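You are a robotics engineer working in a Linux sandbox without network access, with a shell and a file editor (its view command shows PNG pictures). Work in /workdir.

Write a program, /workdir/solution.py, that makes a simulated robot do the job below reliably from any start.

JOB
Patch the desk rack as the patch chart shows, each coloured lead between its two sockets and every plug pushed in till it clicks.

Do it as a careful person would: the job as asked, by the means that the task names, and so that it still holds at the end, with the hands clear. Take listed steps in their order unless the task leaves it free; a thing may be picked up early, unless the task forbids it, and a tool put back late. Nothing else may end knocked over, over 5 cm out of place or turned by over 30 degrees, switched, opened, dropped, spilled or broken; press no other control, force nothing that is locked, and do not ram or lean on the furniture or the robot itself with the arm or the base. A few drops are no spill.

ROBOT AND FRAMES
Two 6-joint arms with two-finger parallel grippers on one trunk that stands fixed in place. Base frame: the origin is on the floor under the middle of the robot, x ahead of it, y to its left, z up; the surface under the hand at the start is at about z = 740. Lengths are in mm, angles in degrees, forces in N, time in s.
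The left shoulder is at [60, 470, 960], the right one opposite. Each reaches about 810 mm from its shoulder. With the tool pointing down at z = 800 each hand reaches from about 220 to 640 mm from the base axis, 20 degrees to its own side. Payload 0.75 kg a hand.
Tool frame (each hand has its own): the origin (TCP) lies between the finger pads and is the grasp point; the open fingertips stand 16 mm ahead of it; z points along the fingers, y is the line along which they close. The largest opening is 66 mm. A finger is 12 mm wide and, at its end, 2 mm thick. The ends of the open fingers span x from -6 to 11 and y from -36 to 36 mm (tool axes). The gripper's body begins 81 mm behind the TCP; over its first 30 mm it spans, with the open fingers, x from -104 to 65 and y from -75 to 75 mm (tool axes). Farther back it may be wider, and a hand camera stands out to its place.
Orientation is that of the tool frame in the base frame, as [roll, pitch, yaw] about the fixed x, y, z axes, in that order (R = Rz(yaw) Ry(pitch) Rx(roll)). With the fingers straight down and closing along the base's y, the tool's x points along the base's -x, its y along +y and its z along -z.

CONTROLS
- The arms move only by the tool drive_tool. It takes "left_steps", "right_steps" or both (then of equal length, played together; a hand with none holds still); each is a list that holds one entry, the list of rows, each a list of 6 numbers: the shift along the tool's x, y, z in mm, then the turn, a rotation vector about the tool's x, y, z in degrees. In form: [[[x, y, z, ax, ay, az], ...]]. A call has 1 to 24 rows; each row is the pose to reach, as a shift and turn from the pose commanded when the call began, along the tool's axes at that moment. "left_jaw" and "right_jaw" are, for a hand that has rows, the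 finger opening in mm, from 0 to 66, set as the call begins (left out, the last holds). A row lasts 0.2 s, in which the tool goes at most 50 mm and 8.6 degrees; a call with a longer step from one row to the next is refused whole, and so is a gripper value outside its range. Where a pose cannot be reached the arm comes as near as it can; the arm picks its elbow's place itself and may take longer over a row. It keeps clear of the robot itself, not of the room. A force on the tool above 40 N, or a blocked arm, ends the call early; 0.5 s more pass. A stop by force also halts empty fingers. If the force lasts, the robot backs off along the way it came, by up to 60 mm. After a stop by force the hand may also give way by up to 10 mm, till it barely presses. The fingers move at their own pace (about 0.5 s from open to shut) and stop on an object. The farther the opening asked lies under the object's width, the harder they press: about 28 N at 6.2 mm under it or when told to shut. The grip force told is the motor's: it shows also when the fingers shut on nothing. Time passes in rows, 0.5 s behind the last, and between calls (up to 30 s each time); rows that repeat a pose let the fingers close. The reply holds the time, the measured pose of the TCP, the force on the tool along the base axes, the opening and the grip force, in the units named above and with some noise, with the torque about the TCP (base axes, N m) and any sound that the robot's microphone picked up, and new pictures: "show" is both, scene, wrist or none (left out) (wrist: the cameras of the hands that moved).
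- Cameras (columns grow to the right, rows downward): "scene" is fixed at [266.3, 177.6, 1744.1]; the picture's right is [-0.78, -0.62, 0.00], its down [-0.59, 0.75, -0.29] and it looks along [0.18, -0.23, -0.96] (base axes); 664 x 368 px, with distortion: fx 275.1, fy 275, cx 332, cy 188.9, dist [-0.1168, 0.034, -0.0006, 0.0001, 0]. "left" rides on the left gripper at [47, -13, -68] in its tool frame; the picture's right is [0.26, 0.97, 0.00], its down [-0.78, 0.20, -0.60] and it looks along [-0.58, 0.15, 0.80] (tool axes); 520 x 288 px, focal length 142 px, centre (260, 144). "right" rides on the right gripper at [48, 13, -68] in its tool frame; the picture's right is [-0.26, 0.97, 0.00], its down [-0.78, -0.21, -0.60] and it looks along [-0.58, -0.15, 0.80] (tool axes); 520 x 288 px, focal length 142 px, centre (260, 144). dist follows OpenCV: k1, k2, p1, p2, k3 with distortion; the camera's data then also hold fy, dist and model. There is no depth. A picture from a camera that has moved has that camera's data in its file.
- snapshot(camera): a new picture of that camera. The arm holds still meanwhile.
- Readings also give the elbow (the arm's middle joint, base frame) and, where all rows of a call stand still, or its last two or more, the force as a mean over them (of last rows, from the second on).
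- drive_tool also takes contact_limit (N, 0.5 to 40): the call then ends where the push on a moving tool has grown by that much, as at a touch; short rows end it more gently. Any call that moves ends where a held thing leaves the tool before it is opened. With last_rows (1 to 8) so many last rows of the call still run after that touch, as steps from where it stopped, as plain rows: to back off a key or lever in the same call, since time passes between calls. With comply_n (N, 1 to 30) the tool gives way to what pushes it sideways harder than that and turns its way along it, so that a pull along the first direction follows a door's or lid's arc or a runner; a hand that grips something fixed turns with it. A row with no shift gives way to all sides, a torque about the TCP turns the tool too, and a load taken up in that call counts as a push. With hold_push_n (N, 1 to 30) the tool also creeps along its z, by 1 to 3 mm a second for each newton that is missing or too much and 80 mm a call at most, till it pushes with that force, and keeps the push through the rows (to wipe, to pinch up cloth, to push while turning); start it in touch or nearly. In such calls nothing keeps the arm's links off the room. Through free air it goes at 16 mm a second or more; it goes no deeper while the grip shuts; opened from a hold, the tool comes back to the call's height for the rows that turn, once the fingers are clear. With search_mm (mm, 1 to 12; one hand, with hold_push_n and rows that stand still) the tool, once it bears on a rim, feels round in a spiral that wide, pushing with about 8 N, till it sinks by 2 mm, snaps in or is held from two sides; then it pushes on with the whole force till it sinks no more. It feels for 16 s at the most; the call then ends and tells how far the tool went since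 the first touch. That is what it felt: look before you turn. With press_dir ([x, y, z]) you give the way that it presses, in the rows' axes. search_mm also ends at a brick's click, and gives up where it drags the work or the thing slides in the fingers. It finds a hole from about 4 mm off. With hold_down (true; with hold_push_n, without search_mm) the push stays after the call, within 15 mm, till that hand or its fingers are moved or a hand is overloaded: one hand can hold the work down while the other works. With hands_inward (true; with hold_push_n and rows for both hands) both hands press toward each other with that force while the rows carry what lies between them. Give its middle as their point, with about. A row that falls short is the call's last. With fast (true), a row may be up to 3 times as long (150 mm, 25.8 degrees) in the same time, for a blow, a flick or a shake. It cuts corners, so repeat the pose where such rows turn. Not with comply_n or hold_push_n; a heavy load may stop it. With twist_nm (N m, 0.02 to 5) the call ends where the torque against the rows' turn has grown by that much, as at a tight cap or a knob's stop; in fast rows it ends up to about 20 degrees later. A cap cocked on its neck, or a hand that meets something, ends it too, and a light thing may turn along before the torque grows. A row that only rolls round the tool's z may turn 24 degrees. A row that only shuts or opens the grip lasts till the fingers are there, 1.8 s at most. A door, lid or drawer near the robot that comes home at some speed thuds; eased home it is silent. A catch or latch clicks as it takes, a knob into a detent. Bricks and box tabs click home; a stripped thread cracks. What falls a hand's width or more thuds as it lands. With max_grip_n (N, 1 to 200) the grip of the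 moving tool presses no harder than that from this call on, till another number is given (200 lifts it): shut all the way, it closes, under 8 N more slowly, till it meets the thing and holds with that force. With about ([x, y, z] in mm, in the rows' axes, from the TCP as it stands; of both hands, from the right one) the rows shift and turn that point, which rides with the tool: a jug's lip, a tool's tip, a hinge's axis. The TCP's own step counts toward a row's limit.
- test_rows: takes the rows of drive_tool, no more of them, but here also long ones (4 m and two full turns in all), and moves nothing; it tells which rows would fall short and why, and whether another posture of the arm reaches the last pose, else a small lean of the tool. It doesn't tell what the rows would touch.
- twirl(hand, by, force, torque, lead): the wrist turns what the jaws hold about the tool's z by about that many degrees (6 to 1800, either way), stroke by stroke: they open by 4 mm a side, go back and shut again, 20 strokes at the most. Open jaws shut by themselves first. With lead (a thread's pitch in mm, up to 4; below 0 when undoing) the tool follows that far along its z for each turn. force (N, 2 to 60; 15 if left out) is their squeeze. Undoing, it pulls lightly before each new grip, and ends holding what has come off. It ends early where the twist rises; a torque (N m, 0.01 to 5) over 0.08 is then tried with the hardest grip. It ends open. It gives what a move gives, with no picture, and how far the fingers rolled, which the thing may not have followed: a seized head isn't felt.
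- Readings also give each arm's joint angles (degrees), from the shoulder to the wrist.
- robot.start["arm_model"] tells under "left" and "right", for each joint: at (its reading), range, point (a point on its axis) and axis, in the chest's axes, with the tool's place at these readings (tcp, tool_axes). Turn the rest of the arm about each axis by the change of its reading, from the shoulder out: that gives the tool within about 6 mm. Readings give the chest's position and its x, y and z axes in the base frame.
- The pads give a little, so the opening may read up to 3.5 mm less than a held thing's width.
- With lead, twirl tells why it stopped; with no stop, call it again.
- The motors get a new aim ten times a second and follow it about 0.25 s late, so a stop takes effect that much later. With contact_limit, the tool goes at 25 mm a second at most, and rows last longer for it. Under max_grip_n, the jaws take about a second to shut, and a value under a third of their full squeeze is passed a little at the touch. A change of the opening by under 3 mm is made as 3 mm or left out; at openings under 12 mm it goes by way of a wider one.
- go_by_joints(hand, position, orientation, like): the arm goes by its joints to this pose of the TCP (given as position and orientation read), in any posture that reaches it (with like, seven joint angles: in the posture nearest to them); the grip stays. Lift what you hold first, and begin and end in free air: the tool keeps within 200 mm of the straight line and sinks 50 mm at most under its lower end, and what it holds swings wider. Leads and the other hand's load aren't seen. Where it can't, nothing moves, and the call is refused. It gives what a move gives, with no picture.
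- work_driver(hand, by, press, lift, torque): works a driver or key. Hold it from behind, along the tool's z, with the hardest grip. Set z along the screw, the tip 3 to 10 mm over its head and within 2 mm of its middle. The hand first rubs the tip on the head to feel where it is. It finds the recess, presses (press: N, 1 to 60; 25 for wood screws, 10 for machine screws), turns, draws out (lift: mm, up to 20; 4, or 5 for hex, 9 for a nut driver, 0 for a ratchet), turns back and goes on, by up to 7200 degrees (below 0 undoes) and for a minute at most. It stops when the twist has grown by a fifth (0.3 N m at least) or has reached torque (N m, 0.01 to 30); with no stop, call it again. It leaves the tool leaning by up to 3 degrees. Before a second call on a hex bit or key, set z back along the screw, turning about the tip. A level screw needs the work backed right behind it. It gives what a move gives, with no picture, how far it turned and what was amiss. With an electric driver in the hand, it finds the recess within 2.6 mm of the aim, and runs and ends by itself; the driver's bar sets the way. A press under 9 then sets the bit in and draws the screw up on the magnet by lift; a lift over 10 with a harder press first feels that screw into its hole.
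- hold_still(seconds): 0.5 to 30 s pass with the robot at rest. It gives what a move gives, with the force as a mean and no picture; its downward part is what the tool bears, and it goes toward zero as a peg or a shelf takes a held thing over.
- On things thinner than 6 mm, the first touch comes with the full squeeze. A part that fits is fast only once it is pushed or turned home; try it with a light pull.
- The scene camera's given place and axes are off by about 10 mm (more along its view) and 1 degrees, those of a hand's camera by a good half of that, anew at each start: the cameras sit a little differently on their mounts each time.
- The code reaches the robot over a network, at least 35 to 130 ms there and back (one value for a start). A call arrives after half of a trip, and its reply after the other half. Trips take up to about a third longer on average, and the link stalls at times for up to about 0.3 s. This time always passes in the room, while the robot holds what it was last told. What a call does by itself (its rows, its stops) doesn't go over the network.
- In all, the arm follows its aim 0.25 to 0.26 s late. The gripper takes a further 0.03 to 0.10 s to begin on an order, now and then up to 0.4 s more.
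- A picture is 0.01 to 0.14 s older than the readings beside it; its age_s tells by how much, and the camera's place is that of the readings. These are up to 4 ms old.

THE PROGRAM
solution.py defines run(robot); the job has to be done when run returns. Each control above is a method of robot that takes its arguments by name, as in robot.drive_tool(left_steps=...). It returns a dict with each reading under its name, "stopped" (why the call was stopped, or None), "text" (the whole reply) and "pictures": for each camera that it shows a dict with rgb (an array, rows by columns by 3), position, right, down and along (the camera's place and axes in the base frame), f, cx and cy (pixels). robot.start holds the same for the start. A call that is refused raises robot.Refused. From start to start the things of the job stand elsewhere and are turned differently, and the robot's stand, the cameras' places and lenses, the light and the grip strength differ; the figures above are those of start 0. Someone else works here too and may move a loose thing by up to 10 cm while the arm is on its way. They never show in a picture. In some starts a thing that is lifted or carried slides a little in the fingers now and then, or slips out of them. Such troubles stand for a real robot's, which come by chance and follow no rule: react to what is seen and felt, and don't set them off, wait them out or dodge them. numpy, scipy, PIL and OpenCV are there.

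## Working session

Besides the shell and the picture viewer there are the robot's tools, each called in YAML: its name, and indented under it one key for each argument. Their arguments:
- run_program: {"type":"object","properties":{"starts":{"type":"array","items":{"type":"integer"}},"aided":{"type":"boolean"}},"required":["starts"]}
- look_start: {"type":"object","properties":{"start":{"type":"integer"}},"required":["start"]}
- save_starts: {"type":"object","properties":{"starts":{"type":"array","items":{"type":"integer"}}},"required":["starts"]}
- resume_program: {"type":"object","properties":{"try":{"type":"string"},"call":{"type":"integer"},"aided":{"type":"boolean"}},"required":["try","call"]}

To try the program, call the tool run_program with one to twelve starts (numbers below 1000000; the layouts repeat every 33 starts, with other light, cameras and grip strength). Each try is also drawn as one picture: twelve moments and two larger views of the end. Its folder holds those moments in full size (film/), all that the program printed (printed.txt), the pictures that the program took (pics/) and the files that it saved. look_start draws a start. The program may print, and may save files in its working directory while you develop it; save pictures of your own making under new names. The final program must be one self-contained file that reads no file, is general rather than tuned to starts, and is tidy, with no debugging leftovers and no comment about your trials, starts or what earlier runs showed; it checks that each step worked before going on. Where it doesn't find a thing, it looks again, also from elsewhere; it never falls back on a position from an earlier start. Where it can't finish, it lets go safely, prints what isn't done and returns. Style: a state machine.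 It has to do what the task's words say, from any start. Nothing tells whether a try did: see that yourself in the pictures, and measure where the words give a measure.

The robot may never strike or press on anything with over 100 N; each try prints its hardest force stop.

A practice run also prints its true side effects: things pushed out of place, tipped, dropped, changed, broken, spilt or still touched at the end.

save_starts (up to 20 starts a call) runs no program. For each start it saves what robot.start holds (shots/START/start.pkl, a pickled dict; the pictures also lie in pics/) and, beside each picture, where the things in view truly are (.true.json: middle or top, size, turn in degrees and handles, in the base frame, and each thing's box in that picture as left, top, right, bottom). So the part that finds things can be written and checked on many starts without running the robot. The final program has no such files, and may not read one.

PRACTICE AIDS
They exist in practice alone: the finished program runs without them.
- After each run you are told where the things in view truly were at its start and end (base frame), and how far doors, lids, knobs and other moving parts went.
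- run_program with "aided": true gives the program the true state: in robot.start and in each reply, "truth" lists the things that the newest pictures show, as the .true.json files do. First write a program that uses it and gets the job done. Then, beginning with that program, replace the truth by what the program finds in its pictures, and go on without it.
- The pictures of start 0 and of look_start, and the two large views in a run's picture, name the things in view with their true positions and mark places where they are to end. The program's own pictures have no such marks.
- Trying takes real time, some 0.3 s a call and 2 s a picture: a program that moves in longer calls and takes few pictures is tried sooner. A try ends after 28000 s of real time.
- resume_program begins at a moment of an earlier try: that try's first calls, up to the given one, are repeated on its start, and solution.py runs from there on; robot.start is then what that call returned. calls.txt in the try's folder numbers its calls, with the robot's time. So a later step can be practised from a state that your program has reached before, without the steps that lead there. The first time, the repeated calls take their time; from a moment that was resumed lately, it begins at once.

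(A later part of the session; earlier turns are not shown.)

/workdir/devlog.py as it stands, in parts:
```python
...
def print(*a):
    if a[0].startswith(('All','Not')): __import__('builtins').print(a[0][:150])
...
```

run_program:
  starts: [6008,6010,6012,6014,6016,6018,6020,6021,6022,6023,6024,6034]
  aided: false

```text
start 6008: the program ran to its end; ended at 825 s after 331 calls; force stops 0; side effects: none; picture: runs/037_start6008/film.png
truly, at the start (base frame, mm): red patch lead middle [346.0, 143.0, 744.0]; red patch plug middle [469.0, 117.0, 747.0], turned -114.0 degrees; red patch plug middle [448.0, 69.0, 747.0], turned -113.0 degrees; yellow patch lead middle [293.0, 222.0, 746.0]; yellow patch plug middle [412.0, 267.0, 747.0], turned -81.0 degrees; yellow patch plug middle [420.0, 212.0, 747.0], turned -84.0 degrees; blue patch lead middle [353.0, -221.0, 747.0]; blue patch plug middle [479.0, -222.0, 747.0], turned -102.0 degrees; blue patch plug middle [470.0, -265.0, 747.0], turned -99.0 degrees; white patch lead middle [364.0, -173.0, 744.0]; white patch plug middle [467.0, -106.0, 747.0], turned -69.0 degrees; white patch plug middle [491.0, -151.0, 747.0], turned -69.0 degrees; green patch lead middle [367.0, -355.0, 744.0]; green patch plug middle [489.0, -324.0, 747.0], turned -87.0 degrees; green patch plug middle [492.0, -375.0, 747.0], turned -87.0 degrees
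truly, at the end (base frame, mm): red patch lead middle [413.0, 214.0, 764.0]; red patch plug middle [537.0, 250.0, 774.0], turned -90.0 degrees; red patch plug middle [537.0, 184.0, 774.0], turned -90.0 degrees; yellow patch lead middle [423.0, 73.0, 763.0]; yellow patch plug middle [537.0, 41.0, 774.0], turned -91.0 degrees; yellow patch plug middle [537.0, 116.0, 774.0], turned -89.0 degrees; blue patch lead middle [425.0, -123.0, 763.0]; blue patch plug middle [537.0, -11.0, 774.0], turned -88.0 degrees; blue patch plug middle [536.0, -235.0, 774.0], turned -92.0 degrees; white patch lead middle [428.0, -179.0, 763.0]; white patch plug middle [537.0, -61.0, 774.0], turned -88.0 degrees; white patch plug middle [536.0, -303.0, 774.0], turned -92.0 degrees; green patch lead middle [432.0, -239.0, 766.0]; green patch plug middle [537.0, -111.0, 774.0], turned -88.0 degrees; green patch plug middle [537.0, -369.0, 774.0], turned -92.0 degrees
All leads are patched.

start 6010: the program ran to its end; ended at 949 s after 350 calls; force stops 0; side effects: none; picture: runs/037_start6010/film.png
truly, at the start (base frame, mm): red patch lead middle [316.0, 148.0, 746.0]; red patch plug middle [438.0, 170.0, 747.0], turned -92.0 degrees; red patch plug middle [441.0, 114.0, 747.0], turned -94.0 degrees; yellow patch lead middle [337.0, 240.0, 745.0]; yellow patch plug middle [450.0, 295.0, 747.0], turned -76.0 degrees; yellow patch plug middle [460.0, 257.0, 747.0], turned -71.0 degrees; blue patch lead middle [324.0, -90.0, 744.0]; blue patch plug middle [449.0, -110.0, 747.0], turned -111.0 degrees; blue patch plug middle [431.0, -158.0, 747.0], turned -111.0 degrees; white patch lead middle [322.0, 24.0, 744.0]; white patch plug middle [442.0, 64.0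, 747.0], turned -84.0 degrees; white patch plug middle [448.0, 12.0, 747.0], turned -83.0 degrees; green patch lead middle [264.0, -271.0, 743.0]; green patch plug middle [389.0, -255.0, 747.0], turned -94.0 degrees; green patch plug middle [385.0, -306.0, 747.0], turned -94.0 degrees
truly, at the end (base frame, mm): red patch lead middle [414.0, 267.0, 765.0]; red patch plug middle [537.0, 300.0, 774.0], turned -90.0 degrees; red patch plug middle [537.0, 234.0, 774.0], turned -90.0 degrees; yellow patch lead middle [414.0, 130.0, 763.0]; yellow patch plug middle [537.0, 166.0, 774.0], turned -90.0 degrees; yellow patch plug middle [537.0, 90.0, 774.0], turned -90.0 degrees; blue patch lead middle [426.0, -75.0, 760.0]; blue patch plug middle [536.0, 39.0, 774.0], turned -88.0 degrees; blue patch plug middle [537.0, -185.0, 774.0], turned -91.0 degrees; white patch lead middle [429.0, -131.0, 761.0]; white patch plug middle [537.0, -11.0, 774.0], turned -88.0 degrees; white patch plug middle [537.0, -254.0, 774.0], turned -90.0 degrees; green patch lead middle [432.0, -189.0, 767.0]; green patch plug middle [537.0, -61.0, 774.0], turned -88.0 degrees; green patch plug middle [536.0, -319.0, 774.0], turned -92.0 degrees
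All leads are patched.

start 6012: the program ran to its end; ended at 1050 s after 384 calls; force stops 0; side effects: none; picture: runs/037_start6012/film.png
truly, at the start (base frame, mm): red patch lead middle [290.0, 161.0, 745.0]; red patch plug middle [410.0, 120.0, 747.0], turned -120.0 degrees; red patch plug middle [387.0, 83.0, 747.0], turned -118.0 degrees; yellow patch lead middle [310.0, 220.0, 745.0]; yellow patch plug middle [402.0, 304.0, 747.0], turned -61.0 degrees; yellow patch plug middle [431.0, 260.0, 747.0], turned -59.0 degrees; blue patch lead middle [292.0, -141.0, 744.0]; blue patch plug middle [418.0, -129.0, 747.0], turned -96.0 degrees; blue patch plug middle [412.0, -180.0, 747.0], turned -96.0 degrees; white patch lead middle [312.0, 10.0, 744.0]; white patch plug middle [438.0, 15.0, 747.0], turned -100.0 degrees; white patch plug middle [429.0, -36.0, 747.0], turned -100.0 degrees; green patch lead middle [366.0, -257.0, 744.0]; green patch plug middle [492.0, -245.0, 747.0], turned -97.0 degrees; green patch plug middle [486.0, -296.0, 747.0], turned -96.0 degrees
truly, at the end (base frame, mm): red patch lead middle [414.0, 266.0, 762.0]; red patch plug middle [537.0, 300.0, 774.0], turned -90.0 degrees; red patch plug middle [537.0, 234.0, 774.0], turned -90.0 degrees; yellow patch lead middle [414.0, 129.0, 762.0]; yellow patch plug middle [537.0, 166.0, 774.0], turned -90.0 degrees; yellow patch plug middle [537.0, 90.0, 774.0], turned -90.0 degrees; blue patch lead middle [425.0, -74.0, 765.0]; blue patch plug middle [537.0, 39.0, 774.0], turned -88.0 degrees; blue patch plug middle [537.0, -185.0, 774.0], turned -91.0 degrees; white patch lead middle [429.0, -130.0, 765.0]; white patch plug middle [537.0, -11.0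, 774.0], turned -88.0 degrees; white patch plug middle [537.0, -254.0, 774.0], turned -90.0 degrees; green patch lead middle [433.0, -190.0, 766.0]; green patch plug middle [537.0, -61.0, 774.0], turned -88.0 degrees; green patch plug middle [537.0, -319.0, 774.0], turned -92.0 degrees
All leads are patched.

start 6014: the program ran to its end; ended at 1131 s after 411 calls; force stops 0; side effects: none; picture: runs/037_start6014/film.png
truly, at the start (base frame, mm): red patch lead middle [335.0, 197.0, 745.0]; red patch plug middle [459.0, 213.0, 747.0], turned -94.0 degrees; red patch plug middle [458.0, 162.0, 747.0], turned -94.0 degrees; yellow patch lead middle [297.0, 282.0, 746.0]; yellow patch plug middle [412.0, 337.0, 747.0], turned -75.0 degrees; yellow patch plug middle [422.0, 288.0, 747.0], turned -76.0 degrees; blue patch lead middle [359.0, -47.0, 745.0]; blue patch plug middle [484.0, -39.0, 747.0], turned -98.0 degrees; blue patch plug middle [479.0, -86.0, 747.0], turned -96.0 degrees; white patch lead middle [347.0, 48.0, 744.0]; white patch plug middle [464.0, 106.0, 747.0], turned -75.0 degrees; white patch plug middle [468.0, 55.0, 747.0], turned -73.0 degrees; green patch lead middle [318.0, -174.0, 744.0]; green patch plug middle [444.0, -169.0, 747.0], turned -99.0 degrees; green patch plug middle [436.0, -220.0, 747.0], turned -99.0 degrees
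truly, at the end (base frame, mm): red patch lead middle [414.0, 316.0, 761.0]; red patch plug middle [537.0, 350.0, 774.0], turned -90.0 degrees; red patch plug middle [537.0, 284.0, 774.0], turned -90.0 degrees; yellow patch lead middle [424.0, 170.0, 762.0]; yellow patch plug middle [537.0, 141.0, 774.0], turned -91.0 degrees; yellow patch plug middle [537.0, 215.0, 774.0], turned -89.0 degrees; blue patch lead middle [425.0, -32.0, 764.0]; blue patch plug middle [536.0, 89.0, 774.0], turned -89.0 degrees; blue patch plug middle [536.0, -135.0, 774.0], turned -91.0 degrees; white patch lead middle [430.0, -82.0, 758.0]; white patch plug middle [537.0, 39.0, 774.0], turned -88.0 degrees; white patch plug middle [537.0, -203.0, 774.0], turned -91.0 degrees; green patch lead middle [430.0, -137.0, 769.0]; green patch plug middle [537.0, -11.0, 774.0], turned -88.0 degrees; green patch plug middle [536.0, -269.0, 774.0], turned -92.0 degrees
blue plug for socket 6: it isn't home
white plug for socket 11: carry ended early: stopped in row 9 (right hand): the held thing left the tool; the commanded pose is now the measured one
All leads are patched.

start 6016: the program ran to its end; ended at 865 s after 331 calls; force stops 0; side effects: none; picture: runs/037_start6016/film.png
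truly, at the start (base frame, mm): red patch lead middle [326.0, 111.0, 746.0]; red patch plug middle [454.0, 114.0, 747.0], turned -100.0 degrees; red patch plug middle [441.0, 52.0, 748.0], turned -106.0 degrees; yellow patch lead middle [284.0, 296.0, 743.0]; yellow patch plug middle [410.0, 295.0, 747.0], turned -102.0 degrees; yellow patch plug middle [399.0, 244.0, 747.0], turned -102.0 degrees; blue patch lead middle [284.0, -142.0, 743.0]; blue patch plug middle [408.0, -119.0, 747.0], turned -92.0 degrees; blue patch plug middle [407.0, -171.0, 747.0], turned -92.0 degrees; white patch lead middle [358.0, 12.0, 744.0]; white patch plug middle [481.0, -14.0, 747.0], turned -114.0 degrees; white patch plug middle [461.0, -61.0, 747.0], turned -113.0 degrees; green patch lead middle [334.0, -225.0, 744.0]; green patch plug middle [464.0, -231.0, 747.0], turned -118.0 degrees; green patch plug middle [439.0, -277.0, 747.0], turned -117.0 degrees
truly, at the end (base frame, mm): red patch lead middle [422.0, 267.0, 763.0]; red patch plug middle [537.0, 234.0, 774.0], turned -91.0 degrees; red patch plug middle [537.0, 300.0, 774.0], turned -89.0 degrees; yellow patch lead middle [424.0, 123.0, 763.0]; yellow patch plug middle [537.0, 90.0, 774.0], turned -91.0 degrees; yellow patch plug middle [537.0, 166.0, 774.0], turned -89.0 degrees; blue patch lead middle [426.0, -76.0, 762.0]; blue patch plug middle [537.0, 39.0, 774.0], turned -88.0 degrees; blue patch plug middle [537.0, -185.0, 774.0], turned -91.0 degrees; white patch lead middle [429.0, -131.0, 762.0]; white patch plug middle [537.0, -11.0, 774.0], turned -89.0 degrees; white patch plug middle [537.0, -254.0, 774.0], turned -90.0 degrees; green patch lead middle [439.0, -191.0, 775.0]; green patch plug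 middle [537.0, -319.0, 774.0], turned -91.0 degrees; green patch plug middle [537.0, -60.0, 774.0], turned -90.0 degrees
All leads are patched.

start 6018: the program ran to its end; ended at 962 s after 361 calls; force stops 0; side effects: none; picture: runs/037_start6018/film.png
truly, at the start (base frame, mm): red patch lead middle [301.0, 207.0, 744.0]; red patch plug middle [427.0, 194.0, 747.0], turned -108.0 degrees; red patch plug middle [411.0, 144.0, 747.0], turned -108.0 degrees; yellow patch lead middle [286.0, 324.0, 744.0]; yellow patch plug middle [412.0, 332.0, 747.0], turned -98.0 degrees; yellow patch plug middle [405.0, 281.0, 747.0], turned -98.0 degrees; blue patch lead middle [293.0, -105.0, 744.0]; blue patch plug middle [415.0, -73.0, 747.0], turned -87.0 degrees; blue patch plug middle [418.0, -125.0, 747.0], turned -87.0 degrees; white patch lead middle [301.0, 33.0, 744.0]; white patch plug middle [426.0, 56.0, 747.0], turned -91.0 degrees; white patch plug middle [424.0, 4.0, 747.0], turned -91.0 degrees; green patch lead middle [297.0, -228.0, 744.0]; green patch plug middle [422.0, -212.0, 747.0], turned -94.0 degrees; green patch plug middle [418.0, -264.0, 747.0], turned -94.0 degrees
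truly, at the end (base frame, mm): red patch lead middle [363.0, 265.0, 765.0]; red patch plug middle [487.0, 300.0, 774.0], turned -90.0 degrees; red patch plug middle [487.0, 234.0, 774.0], turned -90.0 degrees; yellow patch lead middle [374.0, 121.0, 763.0]; yellow patch plug middle [487.0, 91.0, 774.0], turned -91.0 degrees; yellow patch plug middle [487.0, 166.0, 774.0], turned -89.0 degrees; blue patch lead middle [376.0, -73.0, 760.0]; blue patch plug middle [487.0, 39.0, 774.0], turned -88.0 degrees; blue patch plug middle [487.0, -185.0, 774.0], turned -91.0 degrees; white patch lead middle [385.0, -134.0, 769.0]; white patch plug middle [487.0, -254.0, 774.0], turned -90.0 degrees; white patch plug middle [487.0, -11.0, 774.0], turned -89.0 degrees; green patch lead middle [382.0, -189.0, 765.0]; green patch plug middle [487.0, -61.0, 774.0], turned -88.0 degrees; green patch plug middle [486.0, -319.0, 774.0], turned -92.0 degrees
All leads are patched.

start 6020: the program ran to its end; ended at 838 s after 328 calls; force stops 0; side effects: none; picture: runs/037_start6020/film.png
truly, at the start (base frame, mm): red patch lead middle [334.0, 165.0, 744.0]; red patch plug middle [460.0, 153.0, 747.0], turned -107.0 degrees; red patch plug middle [445.0, 103.0, 747.0], turned -107.0 degrees; yellow patch lead middle [326.0, 340.0, 744.0]; yellow patch plug middle [452.0, 324.0, 747.0], turned -109.0 degrees; yellow patch plug middle [435.0, 275.0, 747.0], turned -109.0 degrees; blue patch lead middle [320.0, -91.0, 745.0]; blue patch plug middle [447.0, -86.0, 747.0], turned -98.0 degrees; blue patch plug middle [439.0, -131.0, 747.0], turned -98.0 degrees; white patch lead middle [333.0, 3.0, 744.0]; white patch plug middle [458.0, 23.0, 747.0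], turned -93.0 degrees; white patch plug middle [456.0, -29.0, 747.0], turned -93.0 degrees; green patch lead middle [333.0, -280.0, 744.0]; green patch plug middle [450.0, -233.0, 747.0], turned -80.0 degrees; green patch plug middle [459.0, -284.0, 747.0], turned -80.0 degrees
truly, at the end (base frame, mm): red patch lead middle [414.0, 266.0, 760.0]; red patch plug middle [537.0, 300.0, 774.0], turned -90.0 degrees; red patch plug middle [537.0, 234.0, 774.0], turned -90.0 degrees; yellow patch lead middle [424.0, 122.0, 763.0]; yellow patch plug middle [537.0, 90.0, 774.0], turned -91.0 degrees; yellow patch plug middle [537.0, 166.0, 774.0], turned -89.0 degrees; blue patch lead middle [426.0, -74.0, 761.0]; blue patch plug middle [537.0, 39.0, 774.0], turned -88.0 degrees; blue patch plug middle [537.0, -185.0, 774.0], turned -92.0 degrees; white patch lead middle [429.0, -131.0, 761.0]; white patch plug middle [536.0, -11.0, 774.0], turned -88.0 degrees; white patch plug middle [537.0, -254.0, 774.0], turned -90.0 degrees; green patch lead middle [432.0, -189.0, 765.0]; green patch plug middle [537.0, -61.0, 774.0], turned -88.0 degrees; green patch plug middle [537.0, -319.0, 774.0], turned -92.0 degrees
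All leads are patched.

start 6021: the program ran to its end; ended at 1073 s after 391 calls; force stops 0; side effects: none; picture: runs/037_start6021/film.png
truly, at the start (base frame, mm): red patch lead middle [263.0, -37.0, 745.0]; red patch plug middle [378.0, 12.0, 747.0], turned -79.0 degrees; red patch plug middle [390.0, -37.0, 747.0], turned -79.0 degrees; yellow patch lead middle [310.0, 138.0, 744.0]; yellow patch plug middle [415.0, 209.0, 747.0], turned -68.0 degrees; yellow patch plug middle [435.0, 161.0, 747.0], turned -68.0 degrees; blue patch lead middle [296.0, -298.0, 744.0]; blue patch plug middle [420.0, -273.0, 747.0], turned -90.0 degrees; blue patch plug middle [420.0, -325.0, 747.0], turned -90.0 degrees; white patch lead middle [265.0, -108.0, 745.0]; white patch plug middle [391.0, -114.0, 747.0], turned -104.0 degrees; white patch plug middle [378.0, -165.0, 747.0], turned -105.0 degrees; green patch lead middle [304.0, -404.0, 744.0]; green patch plug middle [431.0, -399.0, 747.0], turned -100.0 degrees; green patch plug middle [422.0, -451.0, 747.0], turned -100.0 degrees
truly, at the end (base frame, mm): red patch lead middle [372.0, 166.0, 764.0]; red patch plug middle [487.0, 134.0, 774.0], turned -90.0 degrees; red patch plug middle [487.0, 200.0, 774.0], turned -90.0 degrees; yellow patch lead middle [373.0, 23.0, 763.0]; yellow patch plug middle [487.0, -9.0, 774.0], turned -91.0 degrees; yellow patch plug middle [487.0, 65.0, 774.0], turned -89.0 degrees; blue patch lead middle [382.0, -177.0, 770.0]; blue patch plug middle [487.0, -285.0, 774.0], turned -91.0 degrees; blue patch plug middle [487.0, -61.0, 774.0], turned -88.0 degrees; white patch lead middle [380.0, -231.0, 762.0]; white patch plug middle [487.0,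 -111.0, 774.0], turned -89.0 degrees; white patch plug middle [487.0, -354.0, 774.0], turned -91.0 degrees; green patch lead middle [382.0, -291.0, 765.0]; green patch plug middle [487.0, -161.0, 774.0], turned -88.0 degrees; green patch plug middle [487.0, -419.0, 774.0], turned -92.0 degrees
green plug for socket 12: lift ended early: stopped in row 8 (right hand): the held thing left the tool; the commanded pose is now the measured one
white plug for socket 11: lift ended early: stopped in row 7 (right hand): the held thing left the tool; the commanded pose is now the measured one
All leads are patched.

start 6022: the program ran to its end; ended at 1618 s after 577 calls; force stops 0; side effects: none; picture: runs/037_start6022/film.png
truly, at the start (base frame, mm): red patch lead middle [328.0, 190.0, 744.0]; red patch plug middle [452.0, 174.0, 747.0], turned -109.0 degrees; red patch plug middle [438.0, 130.0, 747.0], turned -106.0 degrees; yellow patch lead middle [359.0, 209.0, 747.0]; yellow patch plug middle [445.0, 304.0, 747.0], turned -53.0 degrees; yellow patch plug middle [479.0, 250.0, 747.0], turned -58.0 degrees; blue patch lead middle [326.0, -70.0, 744.0]; blue patch plug middle [457.0, -112.0, 747.0], turned -117.0 degrees; blue patch plug middle [408.0, -153.0, 747.0], turned -119.0 degrees; white patch lead middle [302.0, -42.0, 746.0]; white patch plug middle [383.0, 44.0, 747.0], turned -61.0 degrees; white patch plug middle [436.0, -6.0, 747.0], turned -66.0 degrees; green patch lead middle [361.0, -373.0, 744.0]; green patch plug middle [473.0, -314.0, 747.0], turned -75.0 degrees; green patch plug middle [487.0, -364.0, 747.0], turned -74.0 degrees
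truly, at the end (base frame, mm): red patch lead middle [413.0, 268.0, 759.0]; red patch plug middle [537.0, 300.0, 774.0], turned -90.0 degrees; red patch plug middle [536.0, 234.0, 774.0], turned -90.0 degrees; yellow patch lead middle [485.0, 81.0, 777.0]; yellow patch plug middle [537.0, 90.0, 773.0], turned -91.0 degrees; yellow patch plug middle [537.0, 165.0, 774.0], turned -88.0 degrees; blue patch lead middle [425.0, -68.0, 764.0]; blue patch plug middle [536.0, 39.0, 773.0], turned -88.0 degrees; blue patch plug middle [537.0, -185.0, 774.0], turned -92.0 degrees; white patch lead middle [429.0, -126.0, 766.0]; white patch plug middle [537.0, -11.0, 774.0], turned -88.0 degrees; white patch plug middle [537.0, -253.0, 774.0], turned -92.0 degrees; green patch lead middle [439.0, -189.0, 766.0]; green patch plug middle [537.0, -319.0, 774.0], turned -91.0 degrees; green patch plug middle [537.0, -61.0, 774.0], turned -88.0 degrees
red plug for socket 3: the fingers shut to 4.6 mm
yellow plug for socket 4: the fingers shut to 0.0 mm on its cable
yellow plug for socket 4: carry ended early: stopped in row 11 (left hand): the held thing left the tool; the commanded pose is now the measured one
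blue plug for socket 6: it isn't in its socket
yellow plug for socket 4: the fingers don't get down round it
yellow plug for socket 4: the fingers don't get down round it
blue plug for socket 6: it isn't home
blue plug for socket 6: it isn't home
All leads are patched.

start 6023: the program ran to its end; ended at 906 s after 350 calls; force stops 0; side effects: none; picture: runs/037_start6023/film.png
truly, at the start (base frame, mm): red patch lead middle [292.0, 71.0, 744.0]; red patch plug middle [418.0, 64.0, 747.0], turned -105.0 degrees; red patch plug middle [405.0, 14.0, 747.0], turned -105.0 degrees; yellow patch lead middle [248.0, 195.0, 744.0]; yellow patch plug middle [369.0, 231.0, 747.0], turned -85.0 degrees; yellow patch plug middle [374.0, 179.0, 747.0], turned -85.0 degrees; blue patch lead middle [292.0, -156.0, 744.0]; blue patch plug middle [420.0, -201.0, 747.0], turned -119.0 degrees; blue patch plug middle [371.0, -246.0, 747.0], turned -123.0 degrees; white patch lead middle [310.0, -178.0, 750.0]; white patch plug middle [356.0, -62.0, 747.0], turned -36.0 degrees; white patch plug middle [428.0, -108.0, 748.0], turned -50.0 degrees; green patch lead middle [311.0, -327.0, 744.0]; green patch plug middle [437.0, -321.0, 747.0], turned -99.0 degrees; green patch plug middle [429.0, -372.0, 747.0], turned -99.0 degrees
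truly, at the end (base frame, mm): red patch lead middle [363.0, 214.0, 763.0]; red patch plug middle [487.0, 250.0, 774.0], turned -90.0 degrees; red patch plug middle [487.0, 184.0, 774.0], turned -90.0 degrees; yellow patch lead middle [373.0, 74.0, 763.0]; yellow patch plug middle [487.0, 40.0, 774.0], turned -91.0 degrees; yellow patch plug middle [487.0, 116.0, 774.0], turned -89.0 degrees; blue patch lead middle [376.0, -125.0, 761.0]; blue patch plug middle [487.0, -11.0, 774.0], turned -88.0 degrees; blue patch plug middle [487.0, -235.0, 774.0], turned -92.0 degrees; white patch lead middle [379.0, -181.0, 764.0]; white patch plug middle [487.0, -61.0, 774.0], turned -88.0 degrees; white patch plug middle [487.0, -304.0, 774.0], turned -90.0 degrees; green patch lead middle [382.0, -240.0, 767.0]; green patch plug middle [487.0, -111.0, 774.0], turned -88.0 degrees; green patch plug middle [487.0, -369.0, 774.0], turned -92.0 degrees
All leads are patched.

start 6024: the program ran to its end; ended at 969 s after 374 calls; force stops 0; side effects: none; picture: runs/037_start6024/film.png
truly, at the start (base frame, mm): red patch lead middle [287.0, 173.0, 744.0]; red patch plug middle [412.0, 141.0, 747.0], turned -116.0 degrees; red patch plug middle [384.0, 95.0, 747.0], turned -117.0 degrees; yellow patch lead middle [365.0, 233.0, 744.0]; yellow patch plug middle [467.0, 279.0, 747.0], turned -61.0 degrees; yellow patch plug middle [492.0, 233.0, 747.0], turned -61.0 degrees; blue patch lead middle [339.0, -124.0, 744.0]; blue patch plug middle [461.0, -88.0, 747.0], turned -85.0 degrees; blue patch plug middle [465.0, -140.0, 747.0], turned -85.0 degrees; white patch lead middle [360.0, 72.0, 744.0]; white patch plug middle [486.0, 66.0,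 747.0], turned -105.0 degrees; white patch plug middle [473.0, 16.0, 747.0], turned -104.0 degrees; green patch lead middle [327.0, -352.0, 744.0]; green patch plug middle [431.0, -281.0, 747.0], turned -67.0 degrees; green patch plug middle [451.0, -328.0, 747.0], turned -67.0 degrees
truly, at the end (base frame, mm): red patch lead middle [413.0, 260.0, 765.0]; red patch plug middle [537.0, 300.0, 774.0], turned -90.0 degrees; red patch plug middle [537.0, 234.0, 774.0], turned -90.0 degrees; yellow patch lead middle [443.0, 166.0, 769.0]; yellow patch plug middle [537.0, 91.0, 774.0], turned -91.0 degrees; yellow patch plug middle [537.0, 165.0, 774.0], turned -89.0 degrees; blue patch lead middle [426.0, -72.0, 762.0]; blue patch plug middle [537.0, 39.0, 773.0], turned -88.0 degrees; blue patch plug middle [537.0, -185.0, 774.0], turned -92.0 degrees; white patch lead middle [428.0, -133.0, 763.0]; white patch plug middle [537.0, -11.0, 774.0], turned -88.0 degrees; white patch plug middle [536.0, -253.0, 774.0], turned -92.0 degrees; green patch lead middle [432.0, -191.0, 768.0]; green patch plug middle [537.0, -61.0, 774.0], turned -88.0 degrees; green patch plug middle [537.0, -319.0, 774.0], turned -92.0 degrees
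All leads are patched.

start 6034: the program ran to its end; ended at 1023 s after 373 calls; force stops 0; side effects: none; picture: runs/037_start6034/film.png
truly, at the start (base frame, mm): red patch lead middle [311.0, 166.0, 744.0]; red patch plug middle [437.0, 152.0, 747.0], turned -108.0 degrees; red patch plug middle [421.0, 103.0, 747.0], turned -108.0 degrees; yellow patch lead middle [347.0, 296.0, 744.0]; yellow patch plug middle [469.0, 264.0, 747.0], turned -116.0 degrees; yellow patch plug middle [446.0, 218.0, 747.0], turned -116.0 degrees; blue patch lead middle [295.0, -179.0, 745.0]; blue patch plug middle [418.0, -132.0, 747.0], turned -79.0 degrees; blue patch plug middle [417.0, -191.0, 747.0], turned -84.0 degrees; white patch lead middle [325.0, 24.0, 744.0]; white patch plug middle [451.0, 32.0, 747.0], turned -98.0 degrees; white patch plug middle [444.0, -19.0, 747.0], turned -98.0 degrees; green patch lead middle [308.0, -266.0, 745.0]; green patch plug middle [428.0, -263.0, 747.0], turned -101.0 degrees; green patch plug middle [432.0, -312.0, 747.0], turned -101.0 degrees
truly, at the end (base frame, mm): red patch lead middle [414.0, 266.0, 761.0]; red patch plug middle [537.0, 300.0, 774.0], turned -90.0 degrees; red patch plug middle [537.0, 234.0, 774.0], turned -90.0 degrees; yellow patch lead middle [423.0, 121.0, 763.0]; yellow patch plug middle [537.0, 91.0, 774.0], turned -91.0 degrees; yellow patch plug middle [536.0, 165.0, 774.0], turned -89.0 degrees; blue patch lead middle [425.0, -75.0, 762.0]; blue patch plug middle [537.0, 39.0, 774.0], turned -88.0 degrees; blue patch plug middle [537.0, -185.0, 773.0], turned -91.0 degrees; white patch lead middle [429.0, -128.0, 764.0]; white patch plug middle [537.0, -11.0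, 774.0], turned -88.0 degrees; white patch plug middle [537.0, -253.0, 774.0], turned -92.0 degrees; green patch lead middle [433.0, -190.0, 765.0]; green patch plug middle [537.0, -61.0, 774.0], turned -88.0 degrees; green patch plug middle [537.0, -319.0, 774.0], turned -92.0 degrees
All leads are patched.
```

```bash
cd /workdir && python - <<'EOF'
import cv2
im=cv2.imread('runs/037_start6022/film.png'); print(im.shape)
EOF
ls runs/037_start6022/pics | grep png | sed 's/.png//; s/_left/L/; s/_right/R/' | tr '\n' ' '
```

```text
(1000, 1280, 3)
000L 000R 000_scene 007L 009L 010L 012L 013R 015R 016R 018R 019L 021L 022R 024R 025L 027R 028L 030L 031L 032L 035R 037R 038R 039R 042L 044R 045L 047L 049L 052L 060L 062R 063L 065L 066L 067L 070R 071R 072R 073R 076L 077R 078R 080R 083R 085R 093L 095R 098R 099R 101R 103R 104R 106R 107R 121R 123L 124R 125R 127R 130R 132R 133R 134R 135R 147R 149L 150R 152R 153R 157R 159R 160R 161R 162R 174R 176L 177R 178L 180L 182L 184L 185L 186L 187L 199L 201L 202R 203L 205L 207L 209L 216L 217R 219L 220L 228L 229R 230L 231L 233L 238L 239R 240L 241L 244L 246L 247L 249L 250L 260L 262L 263L 264R 265L 267L 269L 271L 272L 273L 274L 281L 282L 283L 295L 297L 298R 299L 300L 308L 309R 310L 311L 317L 319R 320L 321L 328L 329R 330L 332L 339L 340R 341L 342L 350L 351R 352L 353L 360L 361R 362R 363R 366R 368R 369R 370R 371R 383R 385L 386R 388L 390L 393L 395L 396L 399L 400R 401L 402L 409L 411L 412L 413L 415R 417L 418L 420R 421R 422L 423R 425L 426L 430L 433L 435L 436R 438L 439L 442L 445L 447L 448R 449L 450L 458L 459R 460L 461L 468L 469R 470L 471L 474L 476L 478L 479L 480L 490L 492L 493R 494R 495R 502L 504R 505L 506L 509L 511L 513L 514L 515L 531L 533L 535L 536L 537L 551L 553L 555L 556L 557L 565L 567L 568L 569R 570R 571R 573R 575R 576R 578R 579R 591R 593L 594R 595R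 596R 599R 601R 602R 603R 604R 616R 618L 619L 622L 623L 624L 625L 627R 628R 629R 630R 
```

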